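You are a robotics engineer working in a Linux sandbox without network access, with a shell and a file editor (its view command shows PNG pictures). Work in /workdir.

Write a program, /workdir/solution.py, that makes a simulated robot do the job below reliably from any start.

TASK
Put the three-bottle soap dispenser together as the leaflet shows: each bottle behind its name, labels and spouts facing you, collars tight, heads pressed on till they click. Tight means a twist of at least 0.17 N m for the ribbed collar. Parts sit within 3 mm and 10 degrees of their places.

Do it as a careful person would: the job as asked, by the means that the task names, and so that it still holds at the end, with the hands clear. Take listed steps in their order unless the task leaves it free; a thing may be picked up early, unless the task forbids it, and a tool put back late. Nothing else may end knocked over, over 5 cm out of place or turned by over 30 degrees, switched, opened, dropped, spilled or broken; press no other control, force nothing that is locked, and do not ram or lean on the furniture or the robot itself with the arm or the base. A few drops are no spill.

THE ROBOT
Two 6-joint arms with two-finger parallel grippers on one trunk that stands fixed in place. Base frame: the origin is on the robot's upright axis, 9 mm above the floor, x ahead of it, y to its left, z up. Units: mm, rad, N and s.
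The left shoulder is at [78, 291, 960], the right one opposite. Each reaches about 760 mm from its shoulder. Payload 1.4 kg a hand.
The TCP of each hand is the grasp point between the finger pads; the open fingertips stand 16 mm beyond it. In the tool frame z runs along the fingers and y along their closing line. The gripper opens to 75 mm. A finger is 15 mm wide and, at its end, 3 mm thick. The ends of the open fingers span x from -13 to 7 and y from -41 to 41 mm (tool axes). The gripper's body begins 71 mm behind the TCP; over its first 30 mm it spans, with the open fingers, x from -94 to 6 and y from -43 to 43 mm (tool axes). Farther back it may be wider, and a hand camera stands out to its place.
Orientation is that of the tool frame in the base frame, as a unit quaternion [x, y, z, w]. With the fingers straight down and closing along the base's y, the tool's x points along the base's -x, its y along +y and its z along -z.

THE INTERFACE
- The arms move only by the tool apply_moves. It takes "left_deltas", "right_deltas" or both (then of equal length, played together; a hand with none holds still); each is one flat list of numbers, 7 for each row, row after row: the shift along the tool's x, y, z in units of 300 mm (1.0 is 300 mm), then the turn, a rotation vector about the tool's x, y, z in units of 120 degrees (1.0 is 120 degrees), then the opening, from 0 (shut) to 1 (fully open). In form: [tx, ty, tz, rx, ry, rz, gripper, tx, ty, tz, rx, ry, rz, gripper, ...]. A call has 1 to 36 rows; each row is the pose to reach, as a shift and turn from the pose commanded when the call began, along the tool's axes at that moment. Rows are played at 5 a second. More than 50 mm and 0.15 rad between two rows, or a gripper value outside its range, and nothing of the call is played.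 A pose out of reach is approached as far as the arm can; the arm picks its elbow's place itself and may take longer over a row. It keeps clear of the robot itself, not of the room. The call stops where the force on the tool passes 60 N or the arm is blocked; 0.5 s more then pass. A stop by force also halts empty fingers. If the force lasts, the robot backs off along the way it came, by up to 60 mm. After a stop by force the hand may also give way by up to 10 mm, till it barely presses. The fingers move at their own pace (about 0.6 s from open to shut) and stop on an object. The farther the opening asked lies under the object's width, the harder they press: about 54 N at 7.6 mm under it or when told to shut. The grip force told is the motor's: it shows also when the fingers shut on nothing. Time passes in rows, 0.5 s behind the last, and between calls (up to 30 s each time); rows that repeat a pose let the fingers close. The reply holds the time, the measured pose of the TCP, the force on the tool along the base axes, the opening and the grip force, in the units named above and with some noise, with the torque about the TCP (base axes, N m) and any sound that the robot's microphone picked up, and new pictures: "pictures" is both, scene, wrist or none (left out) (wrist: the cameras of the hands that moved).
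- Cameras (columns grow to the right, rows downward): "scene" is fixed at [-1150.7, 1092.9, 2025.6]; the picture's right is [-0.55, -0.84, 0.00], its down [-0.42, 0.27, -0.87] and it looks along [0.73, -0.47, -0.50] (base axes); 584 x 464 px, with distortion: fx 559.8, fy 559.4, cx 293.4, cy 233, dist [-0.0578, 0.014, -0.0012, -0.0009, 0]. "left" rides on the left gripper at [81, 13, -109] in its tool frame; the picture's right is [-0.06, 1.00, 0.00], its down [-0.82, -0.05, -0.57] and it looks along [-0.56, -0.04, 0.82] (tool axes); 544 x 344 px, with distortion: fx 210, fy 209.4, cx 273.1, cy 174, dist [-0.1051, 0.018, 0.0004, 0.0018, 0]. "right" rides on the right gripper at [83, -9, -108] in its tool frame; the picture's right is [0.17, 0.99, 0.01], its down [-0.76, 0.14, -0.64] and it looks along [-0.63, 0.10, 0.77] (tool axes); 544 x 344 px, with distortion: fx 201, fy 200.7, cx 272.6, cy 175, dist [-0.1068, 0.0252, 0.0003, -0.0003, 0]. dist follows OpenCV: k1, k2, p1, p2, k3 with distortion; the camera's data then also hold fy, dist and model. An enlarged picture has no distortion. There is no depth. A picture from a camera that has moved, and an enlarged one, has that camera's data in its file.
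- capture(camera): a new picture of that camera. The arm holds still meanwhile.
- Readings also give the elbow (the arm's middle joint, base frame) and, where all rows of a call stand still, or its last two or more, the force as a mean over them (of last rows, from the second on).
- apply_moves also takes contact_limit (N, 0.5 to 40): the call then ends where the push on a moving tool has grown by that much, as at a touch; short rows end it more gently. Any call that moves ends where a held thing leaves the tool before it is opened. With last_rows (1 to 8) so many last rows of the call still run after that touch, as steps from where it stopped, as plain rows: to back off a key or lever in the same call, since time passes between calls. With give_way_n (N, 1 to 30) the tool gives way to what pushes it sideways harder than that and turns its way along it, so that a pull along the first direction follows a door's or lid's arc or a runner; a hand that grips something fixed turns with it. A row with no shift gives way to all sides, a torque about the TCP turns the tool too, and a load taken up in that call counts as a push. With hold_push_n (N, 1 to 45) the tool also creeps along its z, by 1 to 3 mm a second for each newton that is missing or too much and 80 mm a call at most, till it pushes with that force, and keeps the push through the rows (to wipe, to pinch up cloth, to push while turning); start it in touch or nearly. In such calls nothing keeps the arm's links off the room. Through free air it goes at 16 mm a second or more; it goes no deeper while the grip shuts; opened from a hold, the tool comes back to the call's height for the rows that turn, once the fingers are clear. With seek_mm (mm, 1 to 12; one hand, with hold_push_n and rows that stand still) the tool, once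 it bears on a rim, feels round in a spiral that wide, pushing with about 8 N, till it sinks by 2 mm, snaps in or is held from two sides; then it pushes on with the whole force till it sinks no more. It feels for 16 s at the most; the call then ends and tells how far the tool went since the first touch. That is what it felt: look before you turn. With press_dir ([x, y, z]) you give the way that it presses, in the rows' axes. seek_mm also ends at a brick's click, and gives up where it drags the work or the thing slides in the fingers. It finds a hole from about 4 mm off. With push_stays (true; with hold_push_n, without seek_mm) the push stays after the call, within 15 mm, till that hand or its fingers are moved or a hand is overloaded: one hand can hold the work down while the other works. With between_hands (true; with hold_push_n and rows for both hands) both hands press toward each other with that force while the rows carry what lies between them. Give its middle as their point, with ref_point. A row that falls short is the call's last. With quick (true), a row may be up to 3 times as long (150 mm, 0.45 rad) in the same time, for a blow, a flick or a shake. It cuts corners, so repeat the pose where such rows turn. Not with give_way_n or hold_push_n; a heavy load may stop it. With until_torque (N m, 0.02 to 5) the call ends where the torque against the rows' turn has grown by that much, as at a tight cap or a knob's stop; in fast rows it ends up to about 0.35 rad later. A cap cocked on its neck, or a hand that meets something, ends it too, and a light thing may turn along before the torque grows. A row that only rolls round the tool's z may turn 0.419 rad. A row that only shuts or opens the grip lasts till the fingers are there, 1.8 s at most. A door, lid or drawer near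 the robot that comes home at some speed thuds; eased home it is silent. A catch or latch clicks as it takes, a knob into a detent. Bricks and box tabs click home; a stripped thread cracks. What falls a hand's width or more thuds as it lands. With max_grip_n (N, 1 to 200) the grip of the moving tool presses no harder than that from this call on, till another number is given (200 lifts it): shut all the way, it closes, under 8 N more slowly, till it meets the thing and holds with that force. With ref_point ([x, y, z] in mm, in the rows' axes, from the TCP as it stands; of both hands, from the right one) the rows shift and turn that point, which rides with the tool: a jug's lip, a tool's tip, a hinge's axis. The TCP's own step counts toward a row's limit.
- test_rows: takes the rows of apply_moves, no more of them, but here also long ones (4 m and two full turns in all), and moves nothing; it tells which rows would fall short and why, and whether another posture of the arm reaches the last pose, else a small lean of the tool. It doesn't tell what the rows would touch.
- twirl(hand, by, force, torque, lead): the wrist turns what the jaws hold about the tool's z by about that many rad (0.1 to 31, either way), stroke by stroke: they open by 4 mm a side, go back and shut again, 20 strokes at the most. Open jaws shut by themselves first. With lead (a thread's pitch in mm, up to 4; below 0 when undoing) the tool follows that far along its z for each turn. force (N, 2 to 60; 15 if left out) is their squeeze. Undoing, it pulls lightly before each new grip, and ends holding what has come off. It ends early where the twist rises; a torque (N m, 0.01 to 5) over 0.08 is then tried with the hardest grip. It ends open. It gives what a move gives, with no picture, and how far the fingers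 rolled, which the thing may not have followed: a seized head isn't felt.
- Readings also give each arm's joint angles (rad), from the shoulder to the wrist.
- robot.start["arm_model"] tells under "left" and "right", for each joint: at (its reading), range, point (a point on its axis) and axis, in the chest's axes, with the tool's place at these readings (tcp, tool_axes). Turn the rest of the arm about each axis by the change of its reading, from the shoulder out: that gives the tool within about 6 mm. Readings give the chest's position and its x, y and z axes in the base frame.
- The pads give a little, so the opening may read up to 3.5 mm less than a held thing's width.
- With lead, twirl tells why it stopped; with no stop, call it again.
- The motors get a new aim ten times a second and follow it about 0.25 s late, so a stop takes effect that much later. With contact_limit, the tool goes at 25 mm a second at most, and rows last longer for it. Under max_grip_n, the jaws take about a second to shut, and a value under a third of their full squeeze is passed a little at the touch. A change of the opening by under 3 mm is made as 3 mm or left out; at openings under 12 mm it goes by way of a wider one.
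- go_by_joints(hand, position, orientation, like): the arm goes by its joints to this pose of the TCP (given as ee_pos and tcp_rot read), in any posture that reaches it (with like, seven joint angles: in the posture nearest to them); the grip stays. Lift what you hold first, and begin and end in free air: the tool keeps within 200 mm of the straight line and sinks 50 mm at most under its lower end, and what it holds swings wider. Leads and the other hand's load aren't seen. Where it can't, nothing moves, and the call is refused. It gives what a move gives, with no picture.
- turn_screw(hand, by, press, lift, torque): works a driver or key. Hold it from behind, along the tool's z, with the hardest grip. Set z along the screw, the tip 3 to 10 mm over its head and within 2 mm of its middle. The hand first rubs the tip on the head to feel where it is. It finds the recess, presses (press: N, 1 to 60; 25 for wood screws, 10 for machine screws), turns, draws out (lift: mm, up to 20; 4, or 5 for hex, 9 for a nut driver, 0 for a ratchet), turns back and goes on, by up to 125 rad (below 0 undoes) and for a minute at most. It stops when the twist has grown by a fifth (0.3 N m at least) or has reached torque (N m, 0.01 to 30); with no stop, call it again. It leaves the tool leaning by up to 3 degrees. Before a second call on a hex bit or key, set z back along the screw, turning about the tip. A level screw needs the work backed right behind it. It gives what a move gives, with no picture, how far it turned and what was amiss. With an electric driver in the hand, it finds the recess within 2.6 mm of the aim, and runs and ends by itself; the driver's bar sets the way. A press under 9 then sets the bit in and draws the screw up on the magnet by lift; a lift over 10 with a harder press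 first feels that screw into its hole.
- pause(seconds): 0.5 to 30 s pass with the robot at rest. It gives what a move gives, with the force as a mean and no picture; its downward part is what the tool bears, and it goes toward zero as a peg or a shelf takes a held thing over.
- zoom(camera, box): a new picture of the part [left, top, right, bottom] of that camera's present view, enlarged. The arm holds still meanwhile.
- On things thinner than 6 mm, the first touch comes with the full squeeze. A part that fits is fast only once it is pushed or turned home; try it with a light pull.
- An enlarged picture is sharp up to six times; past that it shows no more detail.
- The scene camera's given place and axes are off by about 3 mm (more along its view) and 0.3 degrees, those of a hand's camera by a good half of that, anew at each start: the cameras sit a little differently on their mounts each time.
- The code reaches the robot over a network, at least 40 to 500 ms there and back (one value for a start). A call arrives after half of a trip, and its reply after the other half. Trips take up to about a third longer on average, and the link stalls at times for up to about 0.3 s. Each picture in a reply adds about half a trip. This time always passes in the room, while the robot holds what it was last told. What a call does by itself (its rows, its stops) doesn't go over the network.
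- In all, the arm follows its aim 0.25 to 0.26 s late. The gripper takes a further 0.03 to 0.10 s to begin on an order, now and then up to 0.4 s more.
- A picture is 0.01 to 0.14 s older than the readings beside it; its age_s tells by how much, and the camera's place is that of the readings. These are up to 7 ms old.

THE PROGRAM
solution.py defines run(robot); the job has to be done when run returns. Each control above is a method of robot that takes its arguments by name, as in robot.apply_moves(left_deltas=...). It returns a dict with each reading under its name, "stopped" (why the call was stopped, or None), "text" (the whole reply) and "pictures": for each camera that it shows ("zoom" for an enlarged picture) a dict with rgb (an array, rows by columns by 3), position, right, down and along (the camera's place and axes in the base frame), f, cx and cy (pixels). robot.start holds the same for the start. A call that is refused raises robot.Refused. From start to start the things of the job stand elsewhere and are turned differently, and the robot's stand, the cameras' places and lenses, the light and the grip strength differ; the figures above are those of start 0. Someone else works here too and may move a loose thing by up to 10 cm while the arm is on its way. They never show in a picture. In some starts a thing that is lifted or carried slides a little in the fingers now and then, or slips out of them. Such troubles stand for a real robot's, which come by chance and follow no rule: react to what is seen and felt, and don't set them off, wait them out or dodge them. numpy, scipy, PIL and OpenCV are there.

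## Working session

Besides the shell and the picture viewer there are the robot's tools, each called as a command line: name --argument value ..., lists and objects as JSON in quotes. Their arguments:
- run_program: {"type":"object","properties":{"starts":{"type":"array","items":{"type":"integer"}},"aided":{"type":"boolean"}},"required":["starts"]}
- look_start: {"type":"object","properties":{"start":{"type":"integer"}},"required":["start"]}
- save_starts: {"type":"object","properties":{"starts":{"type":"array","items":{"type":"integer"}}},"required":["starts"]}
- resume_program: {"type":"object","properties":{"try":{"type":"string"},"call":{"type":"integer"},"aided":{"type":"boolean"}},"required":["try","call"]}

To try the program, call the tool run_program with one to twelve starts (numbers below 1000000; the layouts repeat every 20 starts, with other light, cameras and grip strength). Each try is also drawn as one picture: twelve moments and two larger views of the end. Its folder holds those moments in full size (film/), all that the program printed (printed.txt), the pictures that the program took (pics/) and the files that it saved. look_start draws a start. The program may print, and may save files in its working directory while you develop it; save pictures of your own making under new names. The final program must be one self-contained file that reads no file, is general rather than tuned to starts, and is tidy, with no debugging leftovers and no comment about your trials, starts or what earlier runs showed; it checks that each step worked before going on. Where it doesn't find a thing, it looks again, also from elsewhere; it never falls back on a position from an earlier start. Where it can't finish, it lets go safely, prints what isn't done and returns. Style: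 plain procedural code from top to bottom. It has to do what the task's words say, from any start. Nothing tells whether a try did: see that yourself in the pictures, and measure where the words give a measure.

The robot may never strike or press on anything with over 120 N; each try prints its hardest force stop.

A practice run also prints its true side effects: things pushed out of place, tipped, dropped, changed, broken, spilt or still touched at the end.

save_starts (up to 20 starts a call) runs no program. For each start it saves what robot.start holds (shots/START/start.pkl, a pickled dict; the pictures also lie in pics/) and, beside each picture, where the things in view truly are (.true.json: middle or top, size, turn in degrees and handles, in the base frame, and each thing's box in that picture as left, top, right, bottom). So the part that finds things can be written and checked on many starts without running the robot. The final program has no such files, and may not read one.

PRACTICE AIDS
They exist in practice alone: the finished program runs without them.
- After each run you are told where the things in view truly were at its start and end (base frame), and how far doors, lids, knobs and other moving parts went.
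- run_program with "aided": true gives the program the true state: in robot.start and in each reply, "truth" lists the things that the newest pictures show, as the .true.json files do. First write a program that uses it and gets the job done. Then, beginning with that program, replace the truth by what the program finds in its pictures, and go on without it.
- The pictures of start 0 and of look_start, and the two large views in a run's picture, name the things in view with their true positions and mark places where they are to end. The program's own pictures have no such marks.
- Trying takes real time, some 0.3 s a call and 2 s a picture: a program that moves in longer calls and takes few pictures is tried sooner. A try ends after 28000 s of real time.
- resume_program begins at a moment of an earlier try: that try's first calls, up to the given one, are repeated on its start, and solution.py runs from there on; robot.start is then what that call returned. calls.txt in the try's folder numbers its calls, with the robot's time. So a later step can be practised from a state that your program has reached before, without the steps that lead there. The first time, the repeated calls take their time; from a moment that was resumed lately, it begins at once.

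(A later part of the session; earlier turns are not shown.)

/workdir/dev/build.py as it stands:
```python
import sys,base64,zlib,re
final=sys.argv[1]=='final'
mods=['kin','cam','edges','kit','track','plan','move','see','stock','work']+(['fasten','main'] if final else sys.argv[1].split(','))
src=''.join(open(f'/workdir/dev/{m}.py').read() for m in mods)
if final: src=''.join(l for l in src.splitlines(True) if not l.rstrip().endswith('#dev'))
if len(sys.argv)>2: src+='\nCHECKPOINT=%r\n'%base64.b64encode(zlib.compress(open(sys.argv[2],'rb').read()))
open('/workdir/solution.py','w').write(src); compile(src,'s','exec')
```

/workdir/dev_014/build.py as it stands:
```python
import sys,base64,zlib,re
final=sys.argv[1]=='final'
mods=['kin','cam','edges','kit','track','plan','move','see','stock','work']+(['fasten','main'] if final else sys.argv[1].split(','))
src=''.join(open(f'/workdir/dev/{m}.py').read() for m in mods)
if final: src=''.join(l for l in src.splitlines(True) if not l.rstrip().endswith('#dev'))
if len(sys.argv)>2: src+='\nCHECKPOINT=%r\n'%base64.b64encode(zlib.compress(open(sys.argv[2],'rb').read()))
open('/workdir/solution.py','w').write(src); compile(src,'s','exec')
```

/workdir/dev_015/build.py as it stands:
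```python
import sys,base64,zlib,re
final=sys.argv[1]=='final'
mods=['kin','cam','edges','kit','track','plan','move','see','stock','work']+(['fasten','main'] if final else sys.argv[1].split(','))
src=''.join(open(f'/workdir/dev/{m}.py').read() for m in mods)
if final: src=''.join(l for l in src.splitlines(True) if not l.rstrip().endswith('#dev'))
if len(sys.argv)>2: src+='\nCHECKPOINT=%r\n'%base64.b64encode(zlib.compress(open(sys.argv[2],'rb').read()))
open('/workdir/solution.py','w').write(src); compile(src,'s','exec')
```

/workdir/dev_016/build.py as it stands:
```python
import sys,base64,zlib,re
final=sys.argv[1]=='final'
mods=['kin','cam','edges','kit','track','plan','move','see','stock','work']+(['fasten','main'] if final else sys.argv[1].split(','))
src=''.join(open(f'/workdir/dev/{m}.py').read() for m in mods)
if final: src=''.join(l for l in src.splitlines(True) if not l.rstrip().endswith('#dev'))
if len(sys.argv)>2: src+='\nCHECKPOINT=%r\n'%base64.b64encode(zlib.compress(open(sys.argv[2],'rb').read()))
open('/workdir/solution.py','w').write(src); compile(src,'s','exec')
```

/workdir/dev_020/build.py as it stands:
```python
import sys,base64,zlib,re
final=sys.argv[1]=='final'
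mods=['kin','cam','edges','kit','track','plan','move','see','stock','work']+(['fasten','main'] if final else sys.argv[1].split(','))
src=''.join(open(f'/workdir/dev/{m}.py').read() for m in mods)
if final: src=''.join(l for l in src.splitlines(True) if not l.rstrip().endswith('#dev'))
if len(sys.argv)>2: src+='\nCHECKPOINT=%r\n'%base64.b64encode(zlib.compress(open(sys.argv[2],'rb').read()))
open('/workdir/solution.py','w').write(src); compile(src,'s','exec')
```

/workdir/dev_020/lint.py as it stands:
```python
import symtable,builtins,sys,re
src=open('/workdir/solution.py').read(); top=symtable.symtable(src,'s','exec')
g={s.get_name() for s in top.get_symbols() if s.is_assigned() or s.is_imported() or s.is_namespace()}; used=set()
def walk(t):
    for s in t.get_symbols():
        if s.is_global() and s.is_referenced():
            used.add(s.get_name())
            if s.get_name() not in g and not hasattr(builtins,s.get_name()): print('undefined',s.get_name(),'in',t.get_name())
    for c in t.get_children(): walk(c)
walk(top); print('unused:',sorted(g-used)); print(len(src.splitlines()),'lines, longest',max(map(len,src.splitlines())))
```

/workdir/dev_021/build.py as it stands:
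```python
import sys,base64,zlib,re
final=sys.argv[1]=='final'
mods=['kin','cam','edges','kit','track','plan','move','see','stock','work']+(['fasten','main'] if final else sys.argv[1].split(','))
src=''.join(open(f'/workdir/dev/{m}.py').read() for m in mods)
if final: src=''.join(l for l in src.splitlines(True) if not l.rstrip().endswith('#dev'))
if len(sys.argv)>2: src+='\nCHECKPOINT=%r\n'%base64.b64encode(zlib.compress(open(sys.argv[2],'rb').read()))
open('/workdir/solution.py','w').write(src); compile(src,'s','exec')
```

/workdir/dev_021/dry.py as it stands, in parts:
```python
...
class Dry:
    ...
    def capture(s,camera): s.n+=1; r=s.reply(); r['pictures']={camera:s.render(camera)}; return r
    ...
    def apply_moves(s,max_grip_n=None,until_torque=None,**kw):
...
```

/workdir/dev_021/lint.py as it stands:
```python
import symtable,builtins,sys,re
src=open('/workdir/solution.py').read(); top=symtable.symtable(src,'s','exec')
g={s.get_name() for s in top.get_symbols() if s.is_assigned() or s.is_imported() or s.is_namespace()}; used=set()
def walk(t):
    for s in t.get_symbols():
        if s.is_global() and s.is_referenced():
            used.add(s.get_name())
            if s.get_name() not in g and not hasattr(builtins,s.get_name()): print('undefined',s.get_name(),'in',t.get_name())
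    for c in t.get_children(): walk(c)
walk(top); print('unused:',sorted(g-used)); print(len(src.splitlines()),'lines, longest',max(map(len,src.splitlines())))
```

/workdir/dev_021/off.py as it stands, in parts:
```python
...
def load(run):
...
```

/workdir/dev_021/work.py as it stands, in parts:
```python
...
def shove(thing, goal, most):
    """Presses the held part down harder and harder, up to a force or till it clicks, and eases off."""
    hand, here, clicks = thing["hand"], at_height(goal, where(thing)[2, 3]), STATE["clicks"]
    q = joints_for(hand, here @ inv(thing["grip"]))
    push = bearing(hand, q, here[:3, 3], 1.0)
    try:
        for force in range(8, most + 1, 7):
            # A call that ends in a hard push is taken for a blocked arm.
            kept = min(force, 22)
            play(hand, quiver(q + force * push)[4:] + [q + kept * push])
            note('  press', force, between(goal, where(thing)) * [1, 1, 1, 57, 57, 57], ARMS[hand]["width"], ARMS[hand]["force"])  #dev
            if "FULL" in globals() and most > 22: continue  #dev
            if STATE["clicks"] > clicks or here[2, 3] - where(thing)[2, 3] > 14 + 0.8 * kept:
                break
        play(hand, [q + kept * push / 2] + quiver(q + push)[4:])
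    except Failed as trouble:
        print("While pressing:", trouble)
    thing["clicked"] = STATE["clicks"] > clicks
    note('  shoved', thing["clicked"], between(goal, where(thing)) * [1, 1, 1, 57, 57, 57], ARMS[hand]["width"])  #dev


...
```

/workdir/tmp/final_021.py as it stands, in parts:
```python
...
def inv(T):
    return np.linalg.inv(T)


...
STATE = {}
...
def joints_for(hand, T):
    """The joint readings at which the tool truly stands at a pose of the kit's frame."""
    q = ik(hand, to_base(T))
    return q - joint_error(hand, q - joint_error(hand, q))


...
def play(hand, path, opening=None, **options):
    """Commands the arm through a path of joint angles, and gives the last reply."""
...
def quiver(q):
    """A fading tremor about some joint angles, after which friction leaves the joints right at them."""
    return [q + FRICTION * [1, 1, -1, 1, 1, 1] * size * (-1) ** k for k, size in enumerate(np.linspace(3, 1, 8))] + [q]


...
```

```bash
cd /workdir && python3 - <<'E'
import json
for n in ('638_left','640_right','652_left','654_right'):
    print(n, json.load(open(f'runs/021_start1009/pics/{n}.json'))['position'])
E
cat > solution.py <<'E'
import numpy as np
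from scipy.spatial.transform import Rotation


def run(robot):
    r = robot.start
    hand = min(("left", "right"), key=lambda h: r[h + "_gripper_width"])
    def show(tag, r):
        t = robot.capture(camera="scene")["truth"]
        print(tag, r[hand + "_ee_pos"], r[hand + "_ft_force"], r[hand + "_gripper_width"], r["stopped"], r["text"].partition("heard")[2][:60])
        print("   heads", [(np.round(x["centre"], 2).tolist(), x["tilt"]) for x in t if x["name"].endswith("head")])
        print("   stems", [x["centre"][2] for x in t if x["name"].endswith("stem")], "bottles", [x["centre"][2] for x in t if x["name"].endswith("bottle")])
        return t
    t = show("start", r)
    print([x for x in t if x["name"].endswith("head")])
    for dz in (3, 3, 3, -9, -5, -5, -5, -5, 20, 3, 3):
        R = Rotation.from_quat(r[hand + "_tcp_rot"]).as_matrix()
        d = R.T @ [0, 0, dz]
        rows = []
        for k in (0.25, 0.5, 0.75, 1, 1, 1):
            rows += [*map(float, d * k / 300), 0, 0, 0, 0]
        r = robot.apply_moves(**{hand + "_deltas": rows})
        show(f"dz {dz}", r)
E
```

```text
638_left [234.9, 385.5, 1054.4]
640_right [172.3, -187.5, 1133.5]
652_left [236.7, 387.0, 1077.9]
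654_right [172.3, -187.5, 1133.5]
```

resume_program --try "021_start1009" --call 591 --aided true

```text
start 1009: the program ran to its end; ended at 1309 s after 23 calls; force stops 0; side effects: dp head0 is still touched; picture: runs/022_start1009/film.png
truly, at the start (base frame, mm): square shampoo bottle middle [136.0, 578.0, 814.0], turned 1.0 degrees; pump stem middle [565.0, 225.0, 826.0], turned 23.0 degrees; square conditioner bottle middle [85.0, 665.0, 814.0], turned -29.0 degrees; pump stem middle [589.0, 185.0, 826.0], turned -54.0 degrees; square body soap bottle middle [186.0, 511.0, 814.0], turned -31.0 degrees; pump stem middle [613.0, 145.0, 826.0], turned -84.0 degrees; neck plate middle [296.0, 676.0, 769.0], turned -78.0 degrees; ribbed collar middle [459.0, 198.0, 762.0], turned -41.0 degrees; pump head middle [358.0, 146.0, 764.0], turned -175.0 degrees; ribbed collar middle [497.0, 142.0, 762.0], turned -171.0 degrees; pump head middle [398.0, 85.0, 764.0], turned -39.0 degrees; ribbed collar middle [502.0, 40.0, 762.0], turned 98.0 degrees; pump head middle [445.0, -16.0, 764.0], turned 91.0 degrees; dispenser holder middle [345.0, 379.0, 817.0], turned -59.0 degrees; dispenser kit board middle [345.0, 379.0, 804.0], turned -59.0 degrees
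truly, at the end (base frame, mm): square shampoo bottle middle [311.0, 437.0, 835.0], turned -59.0 degrees; pump stem middle [311.0, 436.0, 860.0], turned 18.0 degrees; square conditioner bottle middle [344.0, 380.0, 828.0], turned -59.0 degrees; pump stem middle [344.0, 379.0, 853.0], turned -65.0 degrees; square body soap bottle middle [380.0, 324.0, 827.0], turned -59.0 degrees; pump stem middle [379.0, 324.0, 851.0], turned -125.0 degrees; neck plate middle [346.0, 379.0, 874.0], turned 121.0 degrees; ribbed collar middle [311.0, 437.0, 892.0], turned -141.0 degrees; pump head middle [302.0, 431.0, 928.0], turned -60.0 degrees; ribbed collar middle [344.0, 380.0, 885.0], turned 26.0 degrees; pump head middle [335.0, 374.0, 920.0], turned -59.0 degrees; ribbed collar middle [380.0, 324.0, 884.0], turned -72.0 degrees; pump head middle [370.0, 318.0, 918.0], turned -58.0 degrees; dispenser holder middle [345.0, 380.0, 817.0], turned -59.0 degrees; dispenser kit board middle [345.0, 380.0, 804.0], turned -59.0 degrees; dispenser leaflet middle [680.0, 458.0, 879.0], turned -56.0 degrees
t': 1, 'foot_top_z': [908.0, 929.0]}, {'name': 'pump head', 'centre': [370.0, 318.0, 918.0], 'size': [25.0, 46.0, 20.0], 'yaw': -58.0, 'tilt': 0, 'foot_top_z': [908.0, 929.0]}]
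dz 3 [311.5, 437.8, 934.8] [-1.2, 0.4, -4.2] 23.7 None 
   heads [([301.0, 430.0, 922.0], 1), ([336.0, 374.0, 919.0], 1), ([370.0, 318.0, 918.0], 0)]
   stems [854.0, 851.0, 851.0] bottles [829.0, 827.0, 827.0]
dz 3 [311.8, 437.6, 938.3] [-1.1, -0.5, -3.2] 23.7 None 
   heads [([301.0, 430.0, 925.0], 1), ([336.0, 374.0, 919.0], 1), ([370.0, 318.0, 918.0], 0)]
   stems [857.0, 851.0, 851.0] bottles [833.0, 827.0, 827.0]
dz 3 [311.5, 438.0, 939.5] [-1.5, -0.4, -3.1] 23.7 None 
   heads [([301.0, 430.0, 927.0], 1), ([336.0, 374.0, 919.0], 1), ([370.0, 318.0, 918.0], 0)]
   stems [858.0, 852.0, 851.0] bottles [834.0, 827.0, 827.0]
dz -9 [312.5, 438.1, 937.3] [2.2, 0.4, -0.3] 23.7 None 
   heads [([302.0, 431.0, 924.0], 1), ([335.0, 374.0, 919.0], 1), ([370.0, 318.0, 918.0], 0)]
   stems [856.0, 851.0, 851.0] bottles [832.0, 827.0, 827.0]
dz -5 [312.5, 438.3, 934.9] [1.1, 1.0, 0.4] 23.7 None 
   heads [([302.0, 431.0, 922.0], 1), ([335.0, 374.0, 919.0], 1), ([370.0, 318.0, 918.0], 0)]
   stems [854.0, 851.0, 851.0] bottles [830.0, 827.0, 827.0]
dz -5 [312.3, 438.6, 932.3] [1.1, 0.8, 1.3] 23.7 None 
   heads [([302.0, 431.0, 920.0], 1), ([335.0, 374.0, 919.0], 1), ([370.0, 318.0, 918.0], 0)]
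   stems [851.0, 851.0, 851.0] bottles [827.0, 827.0, 827.0]
dz -5 [312.2, 438.8, 931.9] [2.4, 1.9, 6.9] 23.7 None 
   heads [([302.0, 431.0, 919.0], 1), ([335.0, 374.0, 919.0], 1), ([370.0, 318.0, 918.0], 0)]
   stems [851.0, 851.0, 851.0] bottles [827.0, 827.0, 827.0]
dz -5 [312.5, 438.7, 931.7] [1.4, 1.5, 8.8] 23.7 None 
   heads [([303.0, 431.0, 919.0], 1), ([335.0, 374.0, 919.0], 1), ([370.0, 318.0, 918.0], 0)]
   stems [851.0, 851.0, 851.0] bottles [827.0, 827.0, 827.0]
dz 20 [311.3, 438.2, 935.5] [-2.0, -2.1, -3.1] 23.7 None 
   heads [([301.0, 430.0, 922.0], 0), ([335.0, 374.0, 919.0], 1), ([370.0, 318.0, 918.0], 0)]
   stems [854.0, 851.0, 851.0] bottles [830.0, 827.0, 827.0]
dz 3 [312.3, 438.5, 938.4] [-3.9, -1.2, -3.9] 23.7 None 
   heads [([302.0, 431.0, 925.0], 1), ([335.0, 374.0, 919.0], 1), ([370.0, 318.0, 918.0], 0)]
   stems [857.0, 851.0, 851.0] bottles [833.0, 827.0, 827.0]
dz 3 [311.9, 438.3, 940.6] [-2.3, -1.2, -3.7] 23.7 None 
   heads [([302.0, 431.0, 928.0], 1), ([335.0, 374.0, 920.0], 1), ([370.0, 318.0, 918.0], 0)]
   stems [860.0, 853.0, 851.0] bottles [835.0, 828.0, 827.0]
```

```bash
cd /workdir && python3 dev/build.py final && cmp solution.py tmp/final_021.py && echo restored; head -4 runs/022_start1009/printed.txt | cut -c1-300; for s in 500 501 504 505 506 507 508 510 512 514 515 518; do echo == $s; grep -E "press |shoved" runs/019_start$s/notes.txt | sed -E 's/^\[[0-9]+ [^]]*\]//; s/ +/ /g' | tail -7 | cut -c1-120; done
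```

```text
restored
start [311.7, 438.3, 934.5] [1.3, 1.3, -0.8] 24.1 None 
   heads [([302.0, 431.0, 922.0], 1), ([336.0, 374.0, 919.0], 1), ([370.0, 318.0, 918.0], 0)]
   stems [853.0, 851.0, 851.0] bottles [829.0, 827.0, 827.0]
[{'name': 'pump head', 'centre': [302.0, 431.0, 922.0], 'size': [25.0, 46.0, 20.0], 'yaw': -59.0, 'tilt': 1, 'foot_top_z': [911.0, 932.0]}, {'name': 'pump head', 'centre': [336.0, 374.0, 919.0], 'size': [25.0, 46.0, 20.0], 'yaw': -59.0, 'tilt': 1, 'foot_top_z': [908.0, 929.0]}, {'name': 'pump head',
== 500
 shoved True [ 0.05 -1.38 0.51 -0.72 0.29 -0.17] 22.8
 press 8 [-0.45 -1.76 2.92 -0.35 -0.07 0.16] 23.4 [-3.3 1.7 5. ]
 press 15 [ 0.09 -4.6 -3.77 -1.47 0.39 -0.08] 23.4 [-1.5 0.8 9.9]
 shoved True [-0.78 -1.36 0.66 -0.76 0.39 -0.07] 23.4
 press 8 [-0.37 -0.39 2.49 -0.36 0.25 0.07] 22.8 [ 0.1 -0.5 4.8]
 press 15 [-0.2 -0.69 -2.68 -0.96 0.39 -0.06] 22.8 [ 0.3 0.3 12.1]
 shoved True [-0.27 -1.34 0.94 -0.64 0.16 0.19] 22.8
== 501
 shoved False [-1.13 -0.91 6.65 -0.29 0.2 0.16] 23.5
 press 8 [-0.05 -2.13 3.31 -0.57 0.09 -0.08] 23.5 [-6.2 5. 4.3]
 press 15 [-0.54 -3.55 1.05 -0.97 0.01 0.04] 23.5 [ 0.3 0.4 13.9]
 press 22 [-1.31 -6.15 -3.54 -1.8 0.32 -0.12] 23.5 [ 2.6 -1.5 20.3]
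 press 29 [-0.71 -7.86 -9.62 -2.84 0.58 -0.07] 23.5 [ 0.2 -1.7 25.2]
 press 36 [ -0.44 -8.78 -14.03 -3.15 0.61 -0.12] 23.5 [ 2. -3.4 32.3]
 shoved True [ 2.06 1.52 -1.27 -0.24 -0.13 0.31] 23.5
== 504
 press 15 [ 0.37 -2.94 7.45 -0.84 0.09 -0.09] 23.4 [ 1.4 -0.6 14.8]
 press 22 [ 1.22 -4.06 5.76 -1.15 0.25 -0.26] 23.4 [ 0.8 0.6 18.4]
 shoved False [-0.48 -1.54 10.47 -0.16 0. -0.24] 23.4
 press 8 [ 0.51 -1.53 4.78 -0.53 0.15 0.05] 23.4 [ 2.7 -0.6 7. ]
 press 15 [ 0.13 -2.39 2.05 -0.85 0.22 -0.06] 23.4 [-2.4 1.4 11.4]
 press 22 [-0.24 -3.86 -4.29 -1.46 0.43 0.13] 23.4 [-2.4 1.3 15.2]
 shoved True [-0.14 -2.38 0.8 -0.99 0.32 -0.12] 23.4
== 505
 press 22 [-1.49 -0.96 3. -0.72 0.32 0. ] 23.7 [-2. -0.1 19.1]
 shoved False [ 0.41 -0.38 5.31 -0.42 0.29 -0.06] 23.7
 press 8 [-0.29 -0.75 4.25 -0.31 0.28 0.06] 23.7 [ 1.7 -0.2 9. ]
 press 15 [-0.25 -0.77 3.5 -0.32 0.27 -0.07] 23.7 [ 2.8 0.5 15.6]
 press 22 [-0.41 -1.49 2.74 -0.48 0.29 -0.13] 23.7 [ 1.1 -0.1 21.8]
 press 29 [-0.96 -4.13 -6.41 -1.68 0.34 0.01] 23.7 [-1.3 -0.7 23.4]
 shoved True [ 0.32 -1.04 0.9 -0.56 0.17 -0.13] 23.7
== 506
 press 8 [ 0.2 -1.49 3.54 -0.55 0.17 -0.19] 24.3 [ 0.2 -0.4 7.7]
 press 15 [-0.45 -2.83 -3.19 -1.24 0.58 -0.23] 24.3 [-0.5 -0.6 12.1]
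 shoved True [-0.73 -1.76 0.88 -0.87 0.41 -0.06] 24.3
 press 8 [-0.4 -0.65 3.86 -0.38 0.1 -0.27] 24.8 [-0.8 0.9 5.9]
 press 15 [-1.41 -2.9 0.34 -1.09 0.36 -0.15] 24.8 [ 0.8 -1.3 12.7]
 press 22 [-1.74 -6.9 -5.87 -2.17 0.73 -0.1 ] 24.8 [-0.5 0.5 18.4]
 shoved True [-2.41 -1.92 0.93 -1.06 0.41 0.21] 24.8
== 507
 press 15 [-0.61 -1.2 3.7 -0.59 0.29 -0.02] 23.0 [ 1.5 0.3 14.5]
 press 22 [-1.27 -2.21 -1.6 -1.07 0.56 -0.09] 23.0 [-0.6 1. 19.7]
 shoved True [-0.37 -0.91 1.22 -0.24 0.18 -0.12] 23.0
 press 8 [ 0.26 -1.51 5.88 -0.18 -0.09 -0.14] 23.7 [-1.9 1.2 6.1]
 press 15 [-0.44 -2.08 3.14 -0.85 0.11 -0.28] 23.7 [-1.1 0.5 11.5]
 press 22 [ 0.71 -4.31 -1.68 -1.59 0.24 -0.27] 23.7 [ 0.3 0.1 18.6]
 shoved True [-1.06 -0.8 0.36 -0.66 0.26 -0.07] 23.7
== 508
 shoved True [-0.95 -2.08 1.19 -0.5 0.18 0.12] 24.0
 press 8 [ 0.93 -1.13 1.49 -0.58 0.08 -0.02] 24.3 [ 2.2 -1.7 6.2]
 press 15 [ 1.03 -3.86 -4.59 -1.47 0.29 -0.08] 24.3 [-2.9 2.5 9.1]
 shoved True [-1.13 -2.27 0.8 -0.88 0.23 0.03] 24.3
 press 8 [-0.18 -2.16 -0.57 -1.14 -0.19 -0.22] 24.0 [-0.9 0.8 5.3]
 press 15 [ 1.93 -4.81 -4.93 -1.81 -0.33 -0.34] 24.0 [-2.4 1.4 11.4]
 shoved True [ 0.42 -1.91 0.72 -1.12 -0.07 -0.01] 24.0
== 510
 press 22 [-1.72 -4.77 -3.6 -1.58 0.4 -0.03] 23.5 [-2.3 1. 20. ]
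 press 29 [ -1.65 -8.95 -15.46 -2.81 0.75 -0.17] 23.5 [-1.1 0.8 23.7]
 shoved True [-1.67 -2.12 -1.03 -0.71 0.11 0.12] 23.5
 press 8 [ 0.32 -1.33 6. -0.57 0.08 0.08] 23.1 [1.4 0.2 6.7]
 press 15 [-0.3 -2.62 2.29 -0.82 0.05 0.07] 23.1 [ 0.5 -0.1 12.1]
 press 22 [ 0.4 -4.69 -4.58 -1.93 0.18 0. ] 23.1 [-2.2 0.4 16.2]
 shoved True [-0.71 -1.59 1.34 -0.93 0.07 0.12] 23.1
== 512
 shoved False [-0.69 -1.21 5.86 -0.59 0.17 -0.02] 23.0
 press 8 [-0.77 -1.99 4.82 -0.48 0.12 -0.03] 23.0 [ 0.1 -0.1 6.2]
 press 15 [-1.09 -2.92 3.72 -0.9 0.37 0.1 ] 23.0 [-2. 0.3 13.5]
 press 22 [-1.91 -5.63 1.01 -1.42 0.64 -0.14] 23.0 [-0.4 0.4 20.8]
 press 29 [-2.87 -8.03 -5.66 -2.2 1.12 -0.16] 23.0 [ 1.3 -0.6 25.8]
 press 36 [ -3.62 -9.89 -11.17 -3.14 1.29 -0.3 ] 23.0 [-1.6 1.1 32. ]
 shoved True [-0.57 -2.35 -0.1 -0.94 0.17 0.11] 23.0
== 514
 shoved False [-0.24 0.42 5.29 -0.19 0.1 0.05] 22.8
 press 8 [-0.08 -0.68 2.75 -0.39 0.07 -0.12] 22.8 [-1.4 0.2 6.6]
 press 15 [-0.28 -2.16 0.29 -0.8 0.15 -0.13] 22.8 [ 1.6 0.1 15.4]
 press 22 [-0.75 -4.93 -3.88 -1.61 0.34 -0.31] 22.8 [-1.1 -0.5 19.2]
 press 29 [ -1.11 -7.23 -11.81 -2.49 0.65 -0.31] 22.8 [-0.5 0. 24.6]
 press 36 [ -1.1 -10.1 -18.75 -3.34 0.85 -0.29] 22.8 [-2.6 0.8 29. ]
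 shoved True [-1.09 -1.8 0.16 -0.66 0.27 0. ] 22.8
== 515
 shoved False [-1.3 -0.27 6.17 -0.37 0.03 0.18] 23.0
 press 8 [-0.25 -1.44 4.16 -0.42 -0.01 0.01] 23.0 [-5.1 2.6 5.6]
 press 15 [-0.12 -3.18 2.25 -0.98 0.01 -0.16] 23.0 [-0.5 0.2 14.4]
 press 22 [-0.59 -6.1 -1.77 -1.8 0.13 -0.2 ] 23.0 [-1.4 0.1 19.9]
 press 29 [-0.3 -8.06 -8.89 -2.45 0.2 -0.04] 23.0 [-1.8 1.5 24.9]
 press 36 [ 0.31 -10.27 -14.73 -3.27 0.12 -0.17] 22.7 [ 4.2 -0.7 32.3]
 shoved True [-1.93 -2.92 1.12 -0.82 -0.13 0.37] 22.7
== 518
 press 22 [-2.53 -4.8 -2.75 -1.54 0.91 -0.16] 23.2 [-0.2 0.4 20. ]
 press 29 [ -2.34 -7.68 -12.63 -2.52 1.31 -0.13] 23.2 [ 4. -1.6 26.5]
 shoved True [-0.53 -0.82 0.2 -0.7 0.11 0.11] 23.2
 press 8 [-0.81 -0.85 4.74 -0.49 0.19 -0.01] 22.8 [ 1. -0.4 6.9]
 press 15 [-1. -3.63 1.59 -1.01 0.22 -0.34] 22.8 [-1.1 0.6 12.1]
 press 22 [-2.13 -7.04 -6.63 -2.3 0.68 -0.16] 22.8 [-0.3 -0.6 18.8]
 shoved True [-0.33 -0.79 0.58 -0.84 -0.1 0.06] 22.8
```

```bash
cd /workdir && python3 - <<'E'
p='dev/work.py'; s=open(p).read()
a='''    """Presses the held part down harder and harder, up to a force or till it clicks, and eases off."""
'''
b='''    """Presses the held part down harder and harder, up to a force or a little past its click, and eases off."""
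'''
assert s.count(a)==1; s=s.replace(a,b)
a='''                break
        play(hand, [q + kept * push / 2] + quiver(q + push)[4:])
'''
b='''                break
        seating = []
        if STATE["clicks"] > clicks:
            q = joints_for(hand, goal @ inv(thing["grip"]))
            seating = quiver(q + min(force + 4, 22) * push)[4:]
        play(hand, seating + [q + kept * push / 2] + quiver(q + push)[4:])
'''
assert s.count(a)==1; s=s.replace(a,b)
open(p,'w').write(s)
E
python3 dev/build.py final && python3 dev/lint.py; diff solution.py tmp/final_021.py; cp solution.py tmp/final_023.py; grep -n "shove(" solution.py
```

```text
unused: ['run']
1922 lines, longest 120
1582c1582
<     """Presses the held part down harder and harder, up to a force or a little past its click, and eases off."""
---
>     """Presses the held part down harder and harder, up to a force or till it clicks, and eases off."""
1593,1597c1593
<         seating = []
<         if STATE["clicks"] > clicks:
<             q = joints_for(hand, goal @ inv(thing["grip"]))
<             seating = quiver(q + min(force + 4, 22) * push)[4:]
<         play(hand, seating + [q + kept * push / 2] + quiver(q + push)[4:])
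---
>         play(hand, [q + kept * push / 2] + quiver(q + push)[4:])
1581:def shove(thing, goal, most):
1616:            shove(thing, goal, 22)
1773:        shove(thing, goal, 57)
```

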